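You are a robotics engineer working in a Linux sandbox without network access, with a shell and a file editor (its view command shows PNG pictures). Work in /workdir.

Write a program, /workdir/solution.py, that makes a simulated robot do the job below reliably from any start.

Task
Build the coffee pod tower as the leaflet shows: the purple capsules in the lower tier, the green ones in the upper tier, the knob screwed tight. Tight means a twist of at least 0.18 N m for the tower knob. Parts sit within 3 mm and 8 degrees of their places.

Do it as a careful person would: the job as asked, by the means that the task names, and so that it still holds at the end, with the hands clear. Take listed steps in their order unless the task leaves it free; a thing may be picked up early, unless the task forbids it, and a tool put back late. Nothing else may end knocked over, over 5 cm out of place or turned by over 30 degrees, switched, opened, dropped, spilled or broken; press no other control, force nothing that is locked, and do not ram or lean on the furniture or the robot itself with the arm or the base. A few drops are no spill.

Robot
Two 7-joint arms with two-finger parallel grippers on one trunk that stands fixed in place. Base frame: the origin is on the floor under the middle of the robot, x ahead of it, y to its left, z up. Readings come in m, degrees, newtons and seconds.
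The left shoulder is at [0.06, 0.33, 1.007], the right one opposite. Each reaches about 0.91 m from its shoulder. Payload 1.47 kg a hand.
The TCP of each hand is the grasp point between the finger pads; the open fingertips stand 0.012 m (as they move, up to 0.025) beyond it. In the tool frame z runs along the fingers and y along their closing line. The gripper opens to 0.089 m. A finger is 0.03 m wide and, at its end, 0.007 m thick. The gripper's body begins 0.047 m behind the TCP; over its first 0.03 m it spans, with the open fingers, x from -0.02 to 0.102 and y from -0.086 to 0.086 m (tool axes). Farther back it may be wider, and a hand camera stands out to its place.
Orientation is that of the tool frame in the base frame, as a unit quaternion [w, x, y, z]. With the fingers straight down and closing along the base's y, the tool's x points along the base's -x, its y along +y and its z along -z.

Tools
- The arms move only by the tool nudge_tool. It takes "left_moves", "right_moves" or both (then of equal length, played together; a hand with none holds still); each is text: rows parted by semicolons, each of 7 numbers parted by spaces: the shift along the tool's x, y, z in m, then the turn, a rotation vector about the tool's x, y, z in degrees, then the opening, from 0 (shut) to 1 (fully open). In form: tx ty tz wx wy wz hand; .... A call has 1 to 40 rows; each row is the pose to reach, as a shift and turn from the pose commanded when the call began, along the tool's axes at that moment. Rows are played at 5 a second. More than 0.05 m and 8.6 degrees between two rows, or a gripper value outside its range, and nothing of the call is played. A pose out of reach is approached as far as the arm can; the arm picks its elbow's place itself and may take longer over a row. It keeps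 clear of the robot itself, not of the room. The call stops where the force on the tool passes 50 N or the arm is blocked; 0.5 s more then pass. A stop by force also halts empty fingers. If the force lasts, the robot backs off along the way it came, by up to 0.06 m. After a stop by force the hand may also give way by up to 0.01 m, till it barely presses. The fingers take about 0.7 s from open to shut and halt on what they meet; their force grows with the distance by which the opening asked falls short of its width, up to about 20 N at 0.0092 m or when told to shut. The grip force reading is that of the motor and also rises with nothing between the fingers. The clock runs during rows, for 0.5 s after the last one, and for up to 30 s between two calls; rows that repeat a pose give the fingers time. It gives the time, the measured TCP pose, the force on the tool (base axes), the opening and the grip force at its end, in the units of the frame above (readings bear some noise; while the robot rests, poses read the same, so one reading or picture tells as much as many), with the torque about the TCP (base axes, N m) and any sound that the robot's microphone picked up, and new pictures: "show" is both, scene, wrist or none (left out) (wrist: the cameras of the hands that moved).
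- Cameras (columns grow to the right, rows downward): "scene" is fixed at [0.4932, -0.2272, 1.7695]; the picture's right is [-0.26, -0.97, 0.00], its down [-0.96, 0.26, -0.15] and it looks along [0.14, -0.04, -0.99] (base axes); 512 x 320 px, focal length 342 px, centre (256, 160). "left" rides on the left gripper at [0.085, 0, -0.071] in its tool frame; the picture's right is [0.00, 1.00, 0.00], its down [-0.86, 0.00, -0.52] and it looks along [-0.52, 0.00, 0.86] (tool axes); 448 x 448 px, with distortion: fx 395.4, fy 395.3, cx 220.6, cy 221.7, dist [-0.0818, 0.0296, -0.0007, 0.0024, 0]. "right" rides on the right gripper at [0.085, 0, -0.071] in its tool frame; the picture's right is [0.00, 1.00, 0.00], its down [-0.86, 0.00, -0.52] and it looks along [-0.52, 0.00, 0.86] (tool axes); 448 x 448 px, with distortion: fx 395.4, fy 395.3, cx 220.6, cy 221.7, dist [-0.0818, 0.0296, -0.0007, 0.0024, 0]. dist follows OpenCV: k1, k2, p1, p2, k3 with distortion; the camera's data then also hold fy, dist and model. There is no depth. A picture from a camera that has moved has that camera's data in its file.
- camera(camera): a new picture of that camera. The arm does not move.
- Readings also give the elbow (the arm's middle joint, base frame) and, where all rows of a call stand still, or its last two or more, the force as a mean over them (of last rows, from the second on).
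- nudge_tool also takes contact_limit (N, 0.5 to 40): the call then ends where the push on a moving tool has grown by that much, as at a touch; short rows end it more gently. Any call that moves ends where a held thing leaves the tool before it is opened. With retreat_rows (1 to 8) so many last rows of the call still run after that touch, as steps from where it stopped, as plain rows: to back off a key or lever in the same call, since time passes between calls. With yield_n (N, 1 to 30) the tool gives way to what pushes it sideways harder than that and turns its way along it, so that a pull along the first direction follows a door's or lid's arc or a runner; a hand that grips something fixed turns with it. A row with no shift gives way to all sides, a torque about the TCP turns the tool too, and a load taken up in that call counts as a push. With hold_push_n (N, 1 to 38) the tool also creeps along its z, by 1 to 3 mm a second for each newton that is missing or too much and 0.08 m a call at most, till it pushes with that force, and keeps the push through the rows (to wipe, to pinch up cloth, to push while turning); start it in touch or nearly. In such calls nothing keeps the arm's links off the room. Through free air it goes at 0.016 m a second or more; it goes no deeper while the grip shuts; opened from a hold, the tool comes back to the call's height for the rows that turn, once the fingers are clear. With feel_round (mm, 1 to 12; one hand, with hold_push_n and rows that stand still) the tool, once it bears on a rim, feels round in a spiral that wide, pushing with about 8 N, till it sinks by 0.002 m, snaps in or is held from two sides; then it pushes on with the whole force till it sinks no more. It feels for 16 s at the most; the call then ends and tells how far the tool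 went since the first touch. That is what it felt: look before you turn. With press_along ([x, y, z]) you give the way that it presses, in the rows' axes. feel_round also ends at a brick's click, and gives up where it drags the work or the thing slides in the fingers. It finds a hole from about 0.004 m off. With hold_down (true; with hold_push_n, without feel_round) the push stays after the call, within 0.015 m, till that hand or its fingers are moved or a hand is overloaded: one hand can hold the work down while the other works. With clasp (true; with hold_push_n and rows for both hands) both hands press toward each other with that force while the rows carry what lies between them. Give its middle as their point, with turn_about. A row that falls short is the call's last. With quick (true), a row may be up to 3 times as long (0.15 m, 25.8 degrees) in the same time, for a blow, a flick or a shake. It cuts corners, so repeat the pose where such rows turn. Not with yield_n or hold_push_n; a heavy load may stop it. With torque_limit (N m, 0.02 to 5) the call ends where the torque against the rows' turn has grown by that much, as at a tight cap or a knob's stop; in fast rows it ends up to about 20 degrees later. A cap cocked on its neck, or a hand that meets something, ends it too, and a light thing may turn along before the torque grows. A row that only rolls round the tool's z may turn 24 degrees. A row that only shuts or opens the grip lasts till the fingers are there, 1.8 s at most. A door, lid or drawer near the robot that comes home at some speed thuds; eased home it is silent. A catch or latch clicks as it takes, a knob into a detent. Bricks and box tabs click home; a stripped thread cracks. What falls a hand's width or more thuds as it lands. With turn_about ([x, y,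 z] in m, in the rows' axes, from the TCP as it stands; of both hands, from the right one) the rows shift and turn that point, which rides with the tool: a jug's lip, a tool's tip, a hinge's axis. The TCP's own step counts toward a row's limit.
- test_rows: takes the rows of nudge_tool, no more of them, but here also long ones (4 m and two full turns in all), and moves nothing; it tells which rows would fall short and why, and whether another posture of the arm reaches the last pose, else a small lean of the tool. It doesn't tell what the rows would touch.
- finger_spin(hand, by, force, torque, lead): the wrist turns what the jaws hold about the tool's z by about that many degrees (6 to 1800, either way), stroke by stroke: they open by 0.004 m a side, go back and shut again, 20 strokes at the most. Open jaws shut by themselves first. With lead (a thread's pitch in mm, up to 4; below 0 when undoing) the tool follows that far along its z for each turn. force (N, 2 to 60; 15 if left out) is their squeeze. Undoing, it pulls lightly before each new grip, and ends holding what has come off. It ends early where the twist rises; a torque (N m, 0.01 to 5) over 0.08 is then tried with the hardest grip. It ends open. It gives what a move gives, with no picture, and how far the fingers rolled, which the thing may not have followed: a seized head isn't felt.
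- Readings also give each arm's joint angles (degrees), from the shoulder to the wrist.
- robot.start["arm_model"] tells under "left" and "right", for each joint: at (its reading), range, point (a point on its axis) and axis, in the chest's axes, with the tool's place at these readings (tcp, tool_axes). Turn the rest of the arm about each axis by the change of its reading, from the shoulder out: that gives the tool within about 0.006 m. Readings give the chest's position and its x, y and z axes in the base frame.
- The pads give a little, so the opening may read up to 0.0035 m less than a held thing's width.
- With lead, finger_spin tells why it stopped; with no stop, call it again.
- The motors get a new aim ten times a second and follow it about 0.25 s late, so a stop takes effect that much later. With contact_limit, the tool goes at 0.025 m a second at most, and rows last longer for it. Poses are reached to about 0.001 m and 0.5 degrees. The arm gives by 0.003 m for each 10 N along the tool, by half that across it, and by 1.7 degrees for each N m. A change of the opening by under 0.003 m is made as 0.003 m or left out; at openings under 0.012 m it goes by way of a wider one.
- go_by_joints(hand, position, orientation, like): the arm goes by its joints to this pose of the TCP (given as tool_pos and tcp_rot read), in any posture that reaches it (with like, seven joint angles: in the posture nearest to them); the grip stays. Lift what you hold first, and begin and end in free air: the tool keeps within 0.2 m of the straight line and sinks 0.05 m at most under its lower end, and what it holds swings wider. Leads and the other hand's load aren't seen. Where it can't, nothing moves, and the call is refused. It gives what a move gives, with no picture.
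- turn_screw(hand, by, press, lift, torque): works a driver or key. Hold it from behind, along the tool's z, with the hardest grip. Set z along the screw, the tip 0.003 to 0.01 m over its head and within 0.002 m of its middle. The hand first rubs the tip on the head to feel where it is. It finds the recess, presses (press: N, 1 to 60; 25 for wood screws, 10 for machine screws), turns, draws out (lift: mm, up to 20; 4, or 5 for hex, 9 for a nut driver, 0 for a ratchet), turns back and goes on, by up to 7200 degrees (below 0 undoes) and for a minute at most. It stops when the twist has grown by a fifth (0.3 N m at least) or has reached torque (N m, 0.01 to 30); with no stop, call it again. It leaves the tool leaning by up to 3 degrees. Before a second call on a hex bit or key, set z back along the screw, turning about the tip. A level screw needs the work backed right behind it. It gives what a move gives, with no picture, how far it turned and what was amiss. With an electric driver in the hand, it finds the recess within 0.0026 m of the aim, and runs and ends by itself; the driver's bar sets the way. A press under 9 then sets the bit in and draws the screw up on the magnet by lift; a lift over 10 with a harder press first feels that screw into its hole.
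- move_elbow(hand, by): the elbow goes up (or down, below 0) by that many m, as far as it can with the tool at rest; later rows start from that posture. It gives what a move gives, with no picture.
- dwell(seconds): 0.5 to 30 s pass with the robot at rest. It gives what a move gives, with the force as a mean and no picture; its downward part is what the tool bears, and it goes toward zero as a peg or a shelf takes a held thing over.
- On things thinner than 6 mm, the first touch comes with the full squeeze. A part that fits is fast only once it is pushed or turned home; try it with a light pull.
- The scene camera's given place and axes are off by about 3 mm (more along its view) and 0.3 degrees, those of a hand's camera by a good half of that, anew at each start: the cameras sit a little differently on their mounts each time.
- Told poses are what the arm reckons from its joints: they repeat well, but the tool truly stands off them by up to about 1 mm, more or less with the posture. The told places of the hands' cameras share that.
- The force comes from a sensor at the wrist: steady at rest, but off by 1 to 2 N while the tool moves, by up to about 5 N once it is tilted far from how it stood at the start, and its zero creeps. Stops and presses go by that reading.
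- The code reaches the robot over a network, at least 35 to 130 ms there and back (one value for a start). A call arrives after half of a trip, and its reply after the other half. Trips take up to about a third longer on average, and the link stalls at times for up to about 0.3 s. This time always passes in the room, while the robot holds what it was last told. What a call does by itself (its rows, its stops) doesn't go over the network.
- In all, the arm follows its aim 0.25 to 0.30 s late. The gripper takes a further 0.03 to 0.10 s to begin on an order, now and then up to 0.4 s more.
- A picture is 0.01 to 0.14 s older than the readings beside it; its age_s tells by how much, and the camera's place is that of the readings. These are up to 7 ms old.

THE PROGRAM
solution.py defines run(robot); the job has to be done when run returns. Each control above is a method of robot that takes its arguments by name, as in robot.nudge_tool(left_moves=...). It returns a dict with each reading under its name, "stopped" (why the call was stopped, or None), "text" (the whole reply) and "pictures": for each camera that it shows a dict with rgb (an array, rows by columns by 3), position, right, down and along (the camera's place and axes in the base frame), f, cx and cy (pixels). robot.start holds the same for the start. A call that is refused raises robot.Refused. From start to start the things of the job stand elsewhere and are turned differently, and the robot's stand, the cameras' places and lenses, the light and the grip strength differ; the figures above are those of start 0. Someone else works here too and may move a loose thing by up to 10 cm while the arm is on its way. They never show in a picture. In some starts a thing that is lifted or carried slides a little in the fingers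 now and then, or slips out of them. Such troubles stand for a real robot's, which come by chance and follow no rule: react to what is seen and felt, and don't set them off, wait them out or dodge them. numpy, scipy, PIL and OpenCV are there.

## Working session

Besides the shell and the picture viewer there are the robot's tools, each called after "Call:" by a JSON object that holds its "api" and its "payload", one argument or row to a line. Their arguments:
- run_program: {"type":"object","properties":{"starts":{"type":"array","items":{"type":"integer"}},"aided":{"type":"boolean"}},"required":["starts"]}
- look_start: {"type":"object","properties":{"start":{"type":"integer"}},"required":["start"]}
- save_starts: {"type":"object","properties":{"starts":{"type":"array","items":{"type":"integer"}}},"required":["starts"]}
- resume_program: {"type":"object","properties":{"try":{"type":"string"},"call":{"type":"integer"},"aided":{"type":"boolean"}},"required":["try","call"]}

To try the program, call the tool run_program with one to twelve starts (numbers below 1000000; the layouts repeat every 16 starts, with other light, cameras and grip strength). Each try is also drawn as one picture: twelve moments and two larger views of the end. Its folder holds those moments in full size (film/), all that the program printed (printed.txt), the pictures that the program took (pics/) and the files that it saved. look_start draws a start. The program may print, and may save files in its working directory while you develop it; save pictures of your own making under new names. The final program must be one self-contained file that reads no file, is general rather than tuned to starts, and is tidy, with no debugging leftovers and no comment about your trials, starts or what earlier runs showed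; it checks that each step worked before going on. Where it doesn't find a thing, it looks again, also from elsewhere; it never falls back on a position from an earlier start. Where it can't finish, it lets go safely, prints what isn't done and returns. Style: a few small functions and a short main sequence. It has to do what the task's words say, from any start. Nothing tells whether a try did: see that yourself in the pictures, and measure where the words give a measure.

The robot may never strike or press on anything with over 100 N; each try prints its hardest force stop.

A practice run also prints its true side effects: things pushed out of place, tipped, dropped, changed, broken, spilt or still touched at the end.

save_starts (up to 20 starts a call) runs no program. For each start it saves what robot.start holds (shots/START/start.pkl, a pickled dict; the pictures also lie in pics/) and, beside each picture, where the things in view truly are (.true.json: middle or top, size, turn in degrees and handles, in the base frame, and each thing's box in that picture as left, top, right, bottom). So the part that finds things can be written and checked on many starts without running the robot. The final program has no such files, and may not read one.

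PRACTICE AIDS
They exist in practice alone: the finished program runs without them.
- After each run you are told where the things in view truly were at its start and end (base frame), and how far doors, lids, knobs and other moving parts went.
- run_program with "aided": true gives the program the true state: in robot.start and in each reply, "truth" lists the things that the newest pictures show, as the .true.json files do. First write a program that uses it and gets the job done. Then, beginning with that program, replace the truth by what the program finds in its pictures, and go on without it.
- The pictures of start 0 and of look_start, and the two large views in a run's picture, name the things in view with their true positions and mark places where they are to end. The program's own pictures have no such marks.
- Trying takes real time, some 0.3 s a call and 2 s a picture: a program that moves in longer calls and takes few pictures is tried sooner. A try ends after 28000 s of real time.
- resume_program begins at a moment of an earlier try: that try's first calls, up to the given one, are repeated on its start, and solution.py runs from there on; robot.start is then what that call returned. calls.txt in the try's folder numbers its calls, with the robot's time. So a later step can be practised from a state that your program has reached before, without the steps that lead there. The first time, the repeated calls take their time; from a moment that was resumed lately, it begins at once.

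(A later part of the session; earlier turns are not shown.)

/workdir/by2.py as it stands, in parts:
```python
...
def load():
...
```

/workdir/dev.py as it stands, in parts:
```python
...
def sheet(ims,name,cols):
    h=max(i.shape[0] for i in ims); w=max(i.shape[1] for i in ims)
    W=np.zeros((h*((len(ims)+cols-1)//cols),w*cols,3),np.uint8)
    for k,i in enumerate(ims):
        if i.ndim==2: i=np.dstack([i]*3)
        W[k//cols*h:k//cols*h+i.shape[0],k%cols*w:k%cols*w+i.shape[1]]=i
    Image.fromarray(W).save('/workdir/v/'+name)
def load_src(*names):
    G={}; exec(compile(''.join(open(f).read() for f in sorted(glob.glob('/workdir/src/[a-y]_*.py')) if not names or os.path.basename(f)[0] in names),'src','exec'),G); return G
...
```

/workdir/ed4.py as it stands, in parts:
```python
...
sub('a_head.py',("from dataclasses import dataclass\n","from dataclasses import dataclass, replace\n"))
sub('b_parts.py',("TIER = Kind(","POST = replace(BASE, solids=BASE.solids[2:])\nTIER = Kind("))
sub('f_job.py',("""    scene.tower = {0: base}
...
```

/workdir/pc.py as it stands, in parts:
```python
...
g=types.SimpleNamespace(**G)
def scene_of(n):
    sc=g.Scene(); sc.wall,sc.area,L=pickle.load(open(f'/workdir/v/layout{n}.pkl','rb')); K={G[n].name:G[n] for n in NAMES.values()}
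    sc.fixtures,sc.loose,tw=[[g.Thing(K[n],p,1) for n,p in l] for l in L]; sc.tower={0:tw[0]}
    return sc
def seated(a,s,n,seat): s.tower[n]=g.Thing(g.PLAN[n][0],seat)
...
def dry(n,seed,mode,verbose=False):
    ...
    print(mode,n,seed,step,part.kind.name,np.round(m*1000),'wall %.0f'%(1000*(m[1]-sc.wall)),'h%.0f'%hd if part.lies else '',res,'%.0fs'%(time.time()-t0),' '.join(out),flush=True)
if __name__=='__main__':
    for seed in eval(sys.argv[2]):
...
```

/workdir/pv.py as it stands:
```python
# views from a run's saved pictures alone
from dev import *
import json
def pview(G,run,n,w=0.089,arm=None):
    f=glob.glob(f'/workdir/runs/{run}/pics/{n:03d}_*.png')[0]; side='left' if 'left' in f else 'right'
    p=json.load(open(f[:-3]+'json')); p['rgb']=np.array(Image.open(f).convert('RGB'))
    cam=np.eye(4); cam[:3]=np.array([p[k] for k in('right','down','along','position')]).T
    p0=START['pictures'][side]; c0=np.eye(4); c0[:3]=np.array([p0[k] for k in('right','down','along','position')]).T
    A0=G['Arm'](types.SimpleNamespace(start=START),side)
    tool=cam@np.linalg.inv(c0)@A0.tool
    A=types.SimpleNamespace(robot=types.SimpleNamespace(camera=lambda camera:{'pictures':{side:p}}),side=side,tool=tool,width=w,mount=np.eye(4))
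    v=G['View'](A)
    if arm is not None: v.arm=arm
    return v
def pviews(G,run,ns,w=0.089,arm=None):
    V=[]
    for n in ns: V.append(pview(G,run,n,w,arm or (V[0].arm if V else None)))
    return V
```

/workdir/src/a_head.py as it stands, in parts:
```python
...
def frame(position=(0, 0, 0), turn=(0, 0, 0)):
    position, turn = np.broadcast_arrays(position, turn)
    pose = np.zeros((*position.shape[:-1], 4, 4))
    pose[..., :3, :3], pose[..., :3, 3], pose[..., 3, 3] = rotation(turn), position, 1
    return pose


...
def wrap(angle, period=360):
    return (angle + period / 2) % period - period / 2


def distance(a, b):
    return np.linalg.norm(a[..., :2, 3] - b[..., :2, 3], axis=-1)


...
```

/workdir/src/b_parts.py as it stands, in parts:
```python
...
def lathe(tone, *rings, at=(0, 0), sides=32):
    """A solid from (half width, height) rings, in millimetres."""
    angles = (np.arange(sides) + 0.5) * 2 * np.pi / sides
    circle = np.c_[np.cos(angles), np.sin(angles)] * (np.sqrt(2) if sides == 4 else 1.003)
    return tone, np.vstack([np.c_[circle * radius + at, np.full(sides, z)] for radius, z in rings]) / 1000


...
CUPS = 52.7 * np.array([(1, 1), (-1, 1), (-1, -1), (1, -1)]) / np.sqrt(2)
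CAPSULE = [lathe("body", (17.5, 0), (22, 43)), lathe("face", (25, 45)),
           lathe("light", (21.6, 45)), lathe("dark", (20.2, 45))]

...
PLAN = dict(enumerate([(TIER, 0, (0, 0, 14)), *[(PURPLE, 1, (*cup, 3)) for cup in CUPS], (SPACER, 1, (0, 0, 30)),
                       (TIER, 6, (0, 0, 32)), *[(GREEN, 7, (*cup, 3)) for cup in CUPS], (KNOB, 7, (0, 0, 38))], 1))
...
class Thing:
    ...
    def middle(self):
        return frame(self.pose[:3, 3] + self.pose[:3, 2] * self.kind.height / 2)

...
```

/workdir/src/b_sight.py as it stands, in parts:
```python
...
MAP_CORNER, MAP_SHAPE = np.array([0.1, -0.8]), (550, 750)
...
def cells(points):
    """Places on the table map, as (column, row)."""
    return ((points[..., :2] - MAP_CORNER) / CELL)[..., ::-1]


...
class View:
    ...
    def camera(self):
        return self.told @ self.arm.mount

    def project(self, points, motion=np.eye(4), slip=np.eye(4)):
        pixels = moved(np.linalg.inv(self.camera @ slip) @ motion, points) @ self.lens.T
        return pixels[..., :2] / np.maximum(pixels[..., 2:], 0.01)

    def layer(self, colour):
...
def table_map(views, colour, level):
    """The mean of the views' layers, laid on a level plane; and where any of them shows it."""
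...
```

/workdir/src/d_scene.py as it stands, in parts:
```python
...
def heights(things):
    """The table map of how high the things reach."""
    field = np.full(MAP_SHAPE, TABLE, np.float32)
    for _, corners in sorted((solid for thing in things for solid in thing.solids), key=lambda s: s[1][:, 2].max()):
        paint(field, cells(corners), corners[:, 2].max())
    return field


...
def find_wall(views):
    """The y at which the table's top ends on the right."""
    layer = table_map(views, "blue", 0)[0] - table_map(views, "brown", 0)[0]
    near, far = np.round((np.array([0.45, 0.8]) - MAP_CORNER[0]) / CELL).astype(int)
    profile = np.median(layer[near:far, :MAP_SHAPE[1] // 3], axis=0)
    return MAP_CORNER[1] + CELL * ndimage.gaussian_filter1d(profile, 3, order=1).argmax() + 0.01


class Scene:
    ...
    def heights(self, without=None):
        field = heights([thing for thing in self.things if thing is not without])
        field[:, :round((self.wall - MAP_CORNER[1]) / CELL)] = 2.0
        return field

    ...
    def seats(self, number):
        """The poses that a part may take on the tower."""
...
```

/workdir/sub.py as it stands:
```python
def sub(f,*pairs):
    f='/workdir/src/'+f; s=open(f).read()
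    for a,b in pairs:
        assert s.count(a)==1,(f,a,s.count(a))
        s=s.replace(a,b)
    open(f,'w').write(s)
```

```bash
cd /workdir && cp -r src src_034 && python3 - <<'E'
from sub import sub
sub('b_parts.py',('''CAPSULE = [lathe("body", (17.5, 0), (22, 43)), lathe("face", (25, 45)),
''','''CAPSULE = [lathe("face", (17.5, 0)), lathe("body", (17.5, 0), (22.2, 43)), lathe("face", (25, 45)),
'''))
E
cat > rc.py <<'E'
# planner coverage: a slipped part has rolled till it stopped or met something
from pc import *
import pc
def case(n,seed,mode):
    rng=np.random.default_rng([n,seed,5]); sc=scene_of(n); xmin=min(t.middle[0,3] for t in sc.loose)
    step=12 if mode=='knob' else int(rng.choice([2,3,4,5,6,8,9,10,11]))
    for k in range(1,step+1):
        part=min((t for t in sc.loose if t.kind is g.PLAN[k][0]),key=lambda t:g.distance(t.pose,sc.tower[0].pose))
        if k<step: sc.loose.remove(part); seated(None,sc,k,sc.seats(k)[0])
    old=part.middle[:2,3].copy(); H=sc.heights(part); H[:,round((sc.wall-0.01-g.MAP_CORNER[1])/g.CELL):round((sc.wall-g.MAP_CORNER[1])/g.CELL)]=g.TABLE
    occ=H>g.TABLE+0.001
    hit=lambda: (occ&(g.heights([part])>g.TABLE+0.001)).any()
    while True:
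        p=old+(sc.tower[0].pose[:2,3]-old)*max(0,rng.uniform(-1,0.7)); a=rng.uniform(0,2*np.pi); yaw=rng.uniform(0,360)
        put=lambda d: setattr(part,'pose',g.frame((*(p+d*np.array([np.cos(a),np.sin(a)])),0.74),g.UP*yaw)@part.kind.on_side)
        put(0)
        if hit(): continue
        far=abs(rng.normal(0,0.13)); touch=False
        for d in np.arange(0,far,0.003):
            put(d)
            if hit(): put(max(0,d-0.003-abs(rng.normal(0,0.01)))); touch=True; break
        if part.middle[0,3]>xmin-0.02 and part.middle[1,3]<0.3 and touch: break
    print('[tower %.0f]'%(1000*g.distance(part.middle,sc.tower[0].pose)),end=' ')
    return sc,step,part
pc.case=case
if __name__=='__main__':
    for seed in eval(sys.argv[2]):
        for n in range(16): dry(n,seed,sys.argv[1])
E
export OMP_NUM_THREADS=1; (timeout 560 python3 rc.py knob "range(3)" > v/rc_k.txt 2>&1 &  timeout 560 python3 rc.py other "range(3)" > v/rc_o.txt 2>&1; wait); for f in v/rc_k.txt v/rc_o.txt; do echo $f $(wc -l <$f) $(grep -c FAILED $f); grep FAILED $f | cut -c1-170; done
```

```text
v/rc_k.txt 48 18
[tower 319] knob 1 0 12 knob [ 462. -498.] wall 16 h114 FAILED neither hand can take the knob 3s 
[tower 289] knob 2 0 12 knob [ 526. -498.] wall 14 h115 FAILED neither hand can take the knob 2s 
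[tower 87] knob 5 0 12 knob [ 628. -186.] wall 276 h-94 FAILED neither hand can take the knob 2s 
[tower 103] knob 6 0 12 knob [ 624. -152.] wall 310 h6 FAILED the left hand fell short of its pose 3s g(-174,-20)
[tower 254] knob 7 0 12 knob [ 630. -549.] wall 13 h38 FAILED neither hand can take the knob 2s 
[tower 388] knob 8 0 12 knob [ 320. -451.] wall 13 h129 FAILED neither hand can take the knob 2s 
[tower 291] knob 11 0 12 knob [ 453. -447.] wall 17 h-47 FAILED neither hand can take the knob 2s 
[tower 303] knob 12 0 12 knob [ 385. -489.] wall 23 h112 FAILED neither hand can take the knob 3s 
[tower 287] knob 2 1 12 knob [ 461. -482.] wall 30 h-141 FAILED neither hand can take the knob 3s 
[tower 254] knob 4 1 12 knob [639.  66.] wall 530 h106 FAILED neither hand can take the knob 2s 
[tower 160] knob 5 1 12 knob [ 700. -180.] wall 282 h-86 FAILED neither hand can take the knob 3s 
[tower 85] knob 8 1 12 knob [ 536. -229.] wall 235 h16 FAILED neither hand can take the knob 3s 
[tower 279] knob 12 1 12 knob [ 458. -503.] wall 9 h163 FAILED neither hand can take the knob 2s 
[tower 104] knob 0 2 12 knob [ 628. -331.] wall 231 h67 FAILED neither hand can take the knob 3s 
[tower 302] knob 2 2 12 knob [ 477. -502.] wall 10 h178 FAILED neither hand can take the knob 2s 
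[tower 325] knob 3 2 12 knob [ 498. -442.] wall 20 h35 FAILED neither hand can take the knob 2s 
[tower 252] knob 7 2 12 knob [ 609. -546.] wall 16 h64 FAILED neither hand can take the knob 2s 
[tower 101] knob 9 2 12 knob [ 554. -139.] wall 323 h161 FAILED neither hand can take the knob 3s 
v/rc_o.txt 48 10
[tower 276] other 6 0 6 spacer [863.  49.] wall 511 h41 FAILED neither hand can take the spacer 3s 
[tower 120] other 7 0 6 spacer [ 509. -289.] wall 273 h-170 FAILED neither hand can take the spacer 3s 
[tower 301] other 8 0 8 green capsule [ 437. -443.] wall 21 h35 FAILED neither hand can take the green capsule 8s g(10,-10) p(41,-10) g(7,-10) p(1,-10) g(-154,30) p(-89,3
[tower 304] other 13 0 11 green capsule [ 500. -433.] wall 29 h-132 FAILED neither hand can take the green capsule 3s 
[tower 361] other 4 1 6 spacer [ 441. -440.] wall 24 h109 FAILED neither hand can take the spacer 3s 
[tower 172] other 6 1 8 green capsule [867. -99.] wall 363 h52 FAILED neither hand can take the green capsule 8s g(-42,20) p(19,20) g(6,0) p(-21,-0) g(74,-20) p(-111,-20)
[tower 283] other 10 1 5 purple capsule [ 421. -473.] wall 41 h97 FAILED neither hand can take the purple capsule 3s 
[tower 177] other 2 2 5 purple capsule [ 381. -173.] wall 339 h21 FAILED neither hand can take the purple capsule 3s 
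[tower 271] other 3 2 5 purple capsule [622.  66.] wall 528 h68 FAILED neither hand can take the purple capsule 2s 
[tower 221] other 12 2 8 green capsule [ 469. -444.] wall 68 h-40 FAILED neither hand can take the green capsule 4s g(31,20) p(32,20)
```

```bash
cd /workdir && cat > fe.py <<'E'
from pv import *
G=load_src(); g=types.SimpleNamespace(**G); ims=[]
from scipy import ndimage
for run in sorted(glob.glob('runs/03[0134]_*')):
    run=run[5:]; ns=sorted(int(os.path.basename(f).split('_')[0]) for f in glob.glob(f'runs/{run}/pics/*_right.png'))[1:7]
    V=pviews(G,run,ns); layer=g.table_map(V,'blue',0)[0]-g.table_map(V,'brown',0)[0]
    (c0,r0),(c1,r1)=g.cells(np.array([(0.45,-0.4),(0.8,0.1)])).astype(int)
    prof=ndimage.gaussian_filter1d(np.median(layer[:r0+30,c0:c1],axis=1),3,order=1)
    n=int(run.split('start')[1])%16; L=pickle.load(open(f'v/layout{n}.pkl','rb'))[2]
    print(run,n,'front %.3f'%(0.1+0.002*prof.argmax()),'peak %.3f second %.3f'%(prof.max(),np.max(prof*(abs(np.arange(len(prof))-prof.argmax())>12))),'wall %.3f'%g.find_wall(V),'xmin %.3f'%min(p[0,3] for _,p in L[1]),'tower %.3f'%L[2][0][1][0,3])
    if len(ims)<8: ims.append(cv2.resize(((layer+0.5)*200).clip(0,255).astype(np.uint8),None,fx=0.6,fy=0.6))
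sheet(ims,'m.png',4)
E
OMP_NUM_THREADS=1 python3 fe.py | sort -k2,2n
```

```text
031_start112 0 front 0.426 peak 0.055 second 0.010 wall -0.562 xmin 0.459 tower 0.719
033_start208 0 front 0.426 peak 0.059 second 0.004 wall -0.562 xmin 0.459 tower 0.719
034_start304 0 front 0.428 peak 0.063 second 0.005 wall -0.562 xmin 0.459 tower 0.719
031_start113 1 front 0.326 peak 0.065 second 0.005 wall -0.512 xmin 0.361 tower 0.649
034_start305 1 front 0.324 peak 0.067 second 0.002 wall -0.512 xmin 0.361 tower 0.649
031_start114 2 front 0.274 peak 0.062 second 0.002 wall -0.510 xmin 0.329 tower 0.554
034_start306 2 front 0.274 peak 0.060 second 0.004 wall -0.512 xmin 0.329 tower 0.554
031_start115 3 front 0.376 peak 0.078 second 0.003 wall -0.460 xmin 0.399 tower 0.705
034_start307 3 front 0.376 peak 0.070 second 0.001 wall -0.462 xmin 0.399 tower 0.705
033_start212 4 front 0.324 peak 0.065 second 0.003 wall -0.462 xmin 0.345 tower 0.693
034_start308 4 front 0.324 peak 0.057 second 0.004 wall -0.460 xmin 0.345 tower 0.693
031_start117 5 front 0.274 peak 0.071 second 0.007 wall -0.464 xmin 0.319 tower 0.542
033_start213 5 front 0.276 peak 0.064 second 0.008 wall -0.460 xmin 0.319 tower 0.542
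034_start309 5 front 0.274 peak 0.071 second 0.007 wall -0.460 xmin 0.319 tower 0.542
031_start118 6 front 0.426 peak 0.053 second 0.005 wall -0.462 xmin 0.492 tower 0.721
033_start214 6 front 0.424 peak 0.051 second 0.005 wall -0.460 xmin 0.492 tower 0.721
034_start310 6 front 0.426 peak 0.070 second 0.008 wall -0.460 xmin 0.492 tower 0.721
031_start119 7 front 0.276 peak 0.070 second 0.005 wall -0.564 xmin 0.346 tower 0.629
031_start135 7 front 0.276 peak 0.071 second 0.001 wall -0.560 xmin 0.346 tower 0.629
034_start311 7 front 0.274 peak 0.065 second 0.001 wall -0.560 xmin 0.346 tower 0.629
031_start120 8 front 0.274 peak 0.068 second 0.004 wall -0.460 xmin 0.318 tower 0.616
033_start200 8 front 0.274 peak 0.057 second 0.008 wall -0.466 xmin 0.318 tower 0.616
034_start312 8 front 0.274 peak 0.066 second 0.002 wall -0.468 xmin 0.318 tower 0.616
030_start105 9 front 0.376 peak 0.077 second 0.003 wall -0.460 xmin 0.412 tower 0.644
033_start201 9 front 0.376 peak 0.075 second 0.002 wall -0.464 xmin 0.412 tower 0.644
031_start122 10 front 0.328 peak 0.058 second 0.003 wall -0.518 xmin 0.370 tower 0.529
033_start202 10 front 0.324 peak 0.054 second 0.003 wall -0.510 xmin 0.370 tower 0.529
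034_start314 10 front 0.324 peak 0.051 second 0.004 wall -0.514 xmin 0.370 tower 0.529
030_start107 11 front 0.374 peak 0.076 second 0.003 wall -0.464 xmin 0.411 tower 0.622
031_start123 11 front 0.374 peak 0.077 second 0.017 wall -0.462 xmin 0.411 tower 0.622
033_start203 11 front 0.376 peak 0.063 second 0.004 wall -0.464 xmin 0.411 tower 0.622
033_start204 12 front 0.328 peak 0.053 second 0.005 wall -0.510 xmin 0.346 tower 0.566
033_start205 13 front 0.326 peak 0.066 second 0.004 wall -0.462 xmin 0.368 tower 0.607
031_start126 14 front 0.324 peak 0.062 second 0.002 wall -0.562 xmin 0.365 tower 0.653
033_start206 14 front 0.324 peak 0.058 second 0.002 wall -0.562 xmin 0.365 tower 0.653
034_start318 14 front 0.326 peak 0.063 second 0.003 wall -0.566 xmin 0.365 tower 0.653
033_start207 15 front 0.378 peak 0.052 second 0.004 wall -0.466 xmin 0.398 tower 0.687
034_start319 15 front 0.376 peak 0.051 second 0.007 wall -0.460 xmin 0.398 tower 0.687
```

View /workdir/v/m.png

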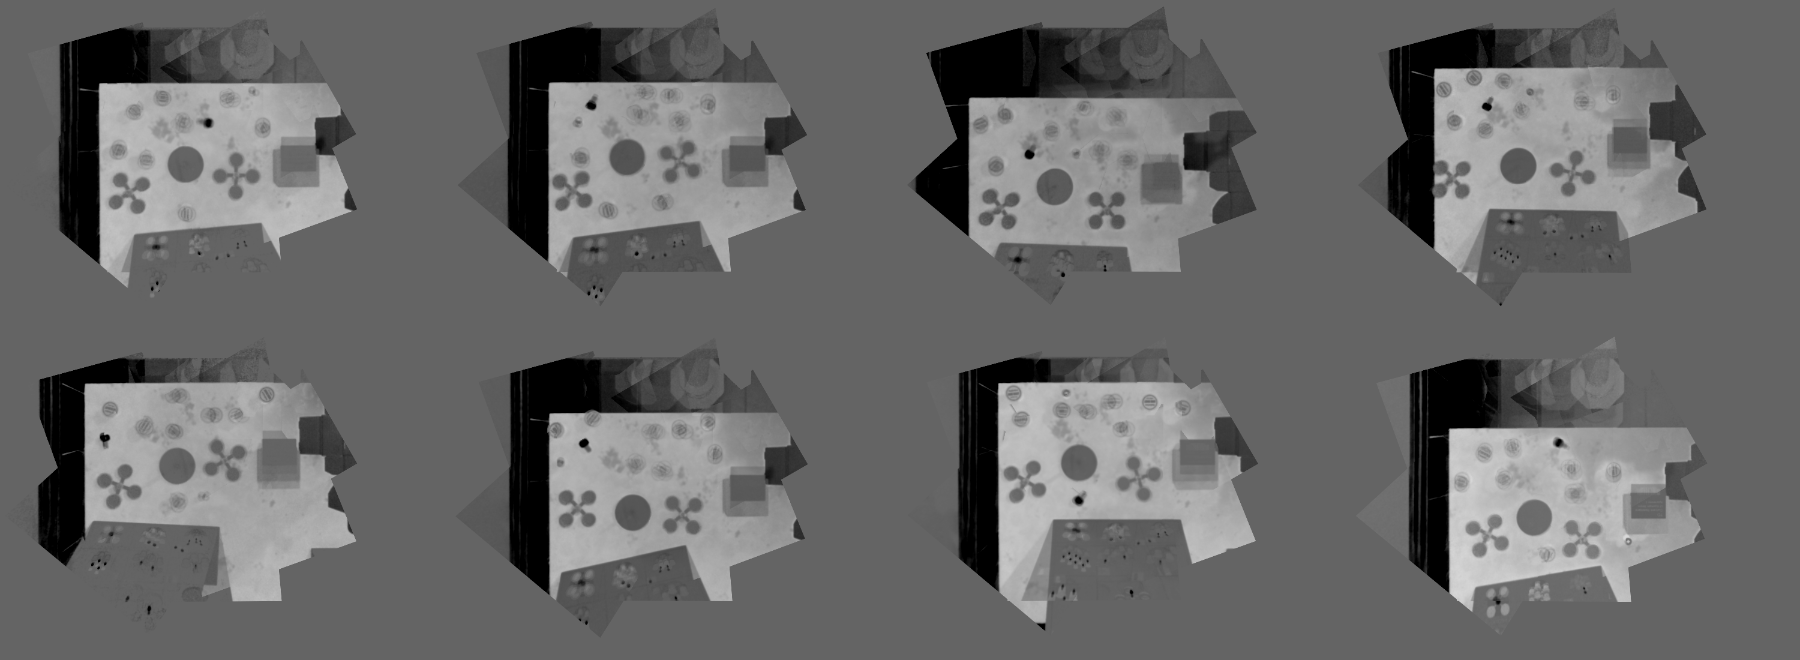

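```bash
cd /workdir && cat > wl.py <<'E'
from pv import *
G=load_src(); g=types.SimpleNamespace(**G)
run='034_start310'; ns=sorted(int(os.path.basename(f).split('_')[0]) for f in glob.glob(f'runs/{run}/pics/*_right.png'))[1:75]
V=pviews(G,run,ns); edge=g.find_wall(V[:6])-0.01; print('edge',edge)
xs=np.arange(0.3,0.95,0.001); zs=np.arange(1.0,0.6,-0.001)
def warp(v,y):
    P=np.stack(np.broadcast_arrays(xs[None],y,zs[:,None]),-1); uv=v.project(P.reshape(-1,3)).reshape(len(zs),len(xs),2).astype(np.float32)
    return cv2.remap(v.rgb,uv,None,cv2.INTER_LINEAR), cv2.remap(v.free,uv,None,cv2.INTER_NEAREST)>0
sel=[(n,v) for n,v in zip(ns,V) if warp(v,edge)[1][100:260].mean()>0.25]
for n,v in sel: print(n,v.camera[:3,3])
ims=[]
for n,v in sel[:12]:
    im=warp(v,edge-0.0)[0].clip(0,255).astype(np.uint8); cv2.putText(im,'%d y%.3f z%.3f'%(n,*v.camera[1:3,3]),(5,20),0,0.6,(255,255,0),2)
    for z in (0.74,0.8,0.85,0.9,0.95): cv2.line(im,(0,int((1-z)*1000)),(30,int((1-z)*1000)),(0,255,0),1)
    ims.append(im)
sheet(ims,'m.png',3)
for dy in np.arange(0.01,-0.07,-0.005):
    W=[warp(v,edge+dy) for n,v in sel]; sc=[]
    for i in range(len(W)):
        for j in range(i):
            m=(W[i][1]&W[j][1])[200:250]
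            if m.sum()>5000:
                a,b=[(w[0][...,0]-cv2.GaussianBlur(w[0][...,0],(0,0),6))[200:250][m] for w in (W[i],W[j])]; sc.append(np.corrcoef(a,b)[0,1])
    print('%.3f'%dy,len(sc),np.mean(sc).round(3))
E
OMP_NUM_THREADS=1 python3 wl.py
```

```text
edge -0.47000000000000003
8 [ 0.4277 -0.2692  1.2092]
10 [ 0.5891 -0.2566  1.2097]
317 [ 0.5624 -0.2711  1.0491]
349 [ 0.4026 -0.2413  1.2397]
351 [ 0.5627 -0.2316  1.2406]
412 [ 0.4077 -0.2644  1.2497]
416 [ 0.5657 -0.2535  1.2504]
458 [ 0.4266 -0.2682  1.2086]
462 [ 0.5887 -0.2563  1.2109]
0.010 36 0.454
0.005 36 0.415
0.000 36 0.295
-0.005 36 0.24
-0.010 36 0.189
-0.015 36 0.33
-0.020 36 0.826
-0.025 36 0.718
-0.030 36 0.301
-0.035 36 0.188
-0.040 36 0.184
-0.045 36 0.204
-0.050 36 0.165
-0.055 36 0.153
-0.060 36 0.166
-0.065 36 0.241
```

View /workdir/v/m.png

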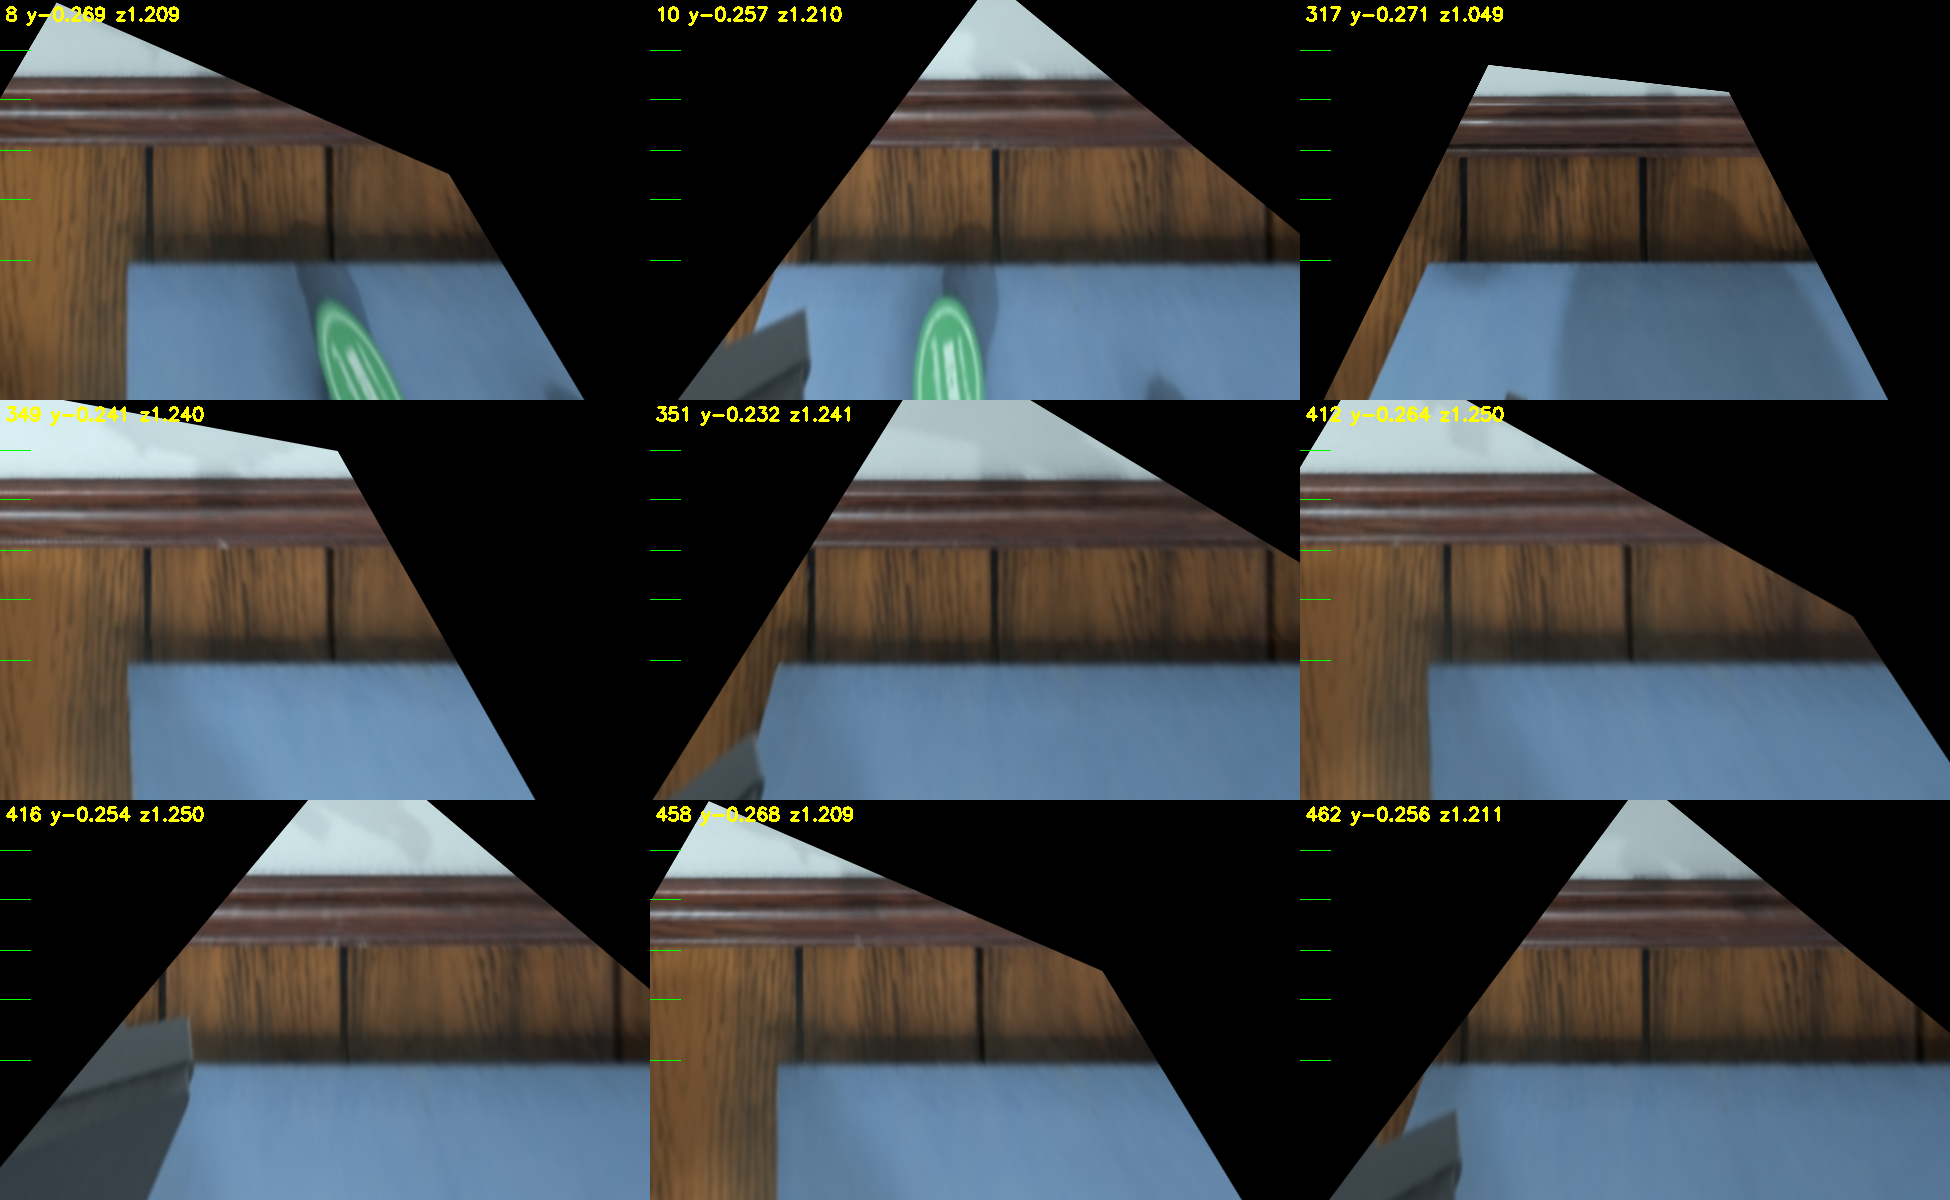

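```bash
cd /workdir && cat > fe.py <<'E'
from pv import *
G=load_src(); g=types.SimpleNamespace(**G); ims=[]
from scipy import ndimage
E=[]
for run in sorted(glob.glob('runs/03[0134]_*')):
    run=run[5:]; ns=sorted(int(os.path.basename(f).split('_')[0]) for f in glob.glob(f'runs/{run}/pics/*_right.png'))[1:7]
    V=pviews(G,run,ns); B,N=g.table_map(V,'blue',0)[0],g.table_map(V,'brown',0)[0]; out=[]
    for layer in (B-N,B):
        (c0,r0),(c1,r1)=g.cells(np.array([(0.45,-0.4),(0.8,0.1)])).astype(int)
        for k,p in enumerate((np.median(layer[:r0+30,c0:c1],axis=1),np.median(layer[r0:r1,:250],axis=0))):
            p=ndimage.gaussian_filter1d(p,3,order=1); e=g.MAP_CORNER[k]+0.002*p.argmax()
            out+=[g.wrap(e*1000-(25,30)[k],50),np.max(p*(abs(np.arange(len(p))-p.argmax())>12))/p.max()]
    E.append(out)
E=np.array(E); print(E.min(0),E.max(0),E.mean(0),sep='\n')
E
OMP_NUM_THREADS=1 python3 fe.py; cat sub.py
```

```text
[-1.      0.0188 -8.      0.0092 -1.      0.0163 -4.      0.0078]
[3.     0.2188 0.     0.2943 5.     0.2505 4.     0.4093]
[ 0.2632  0.073  -2.2105  0.1497  1.2105  0.0998  0.7368  0.1496]
def sub(f,*pairs):
    f='/workdir/src/'+f; s=open(f).read()
    for a,b in pairs:
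        assert s.count(a)==1,(f,a,s.count(a))
        s=s.replace(a,b)
    open(f,'w').write(s)
```

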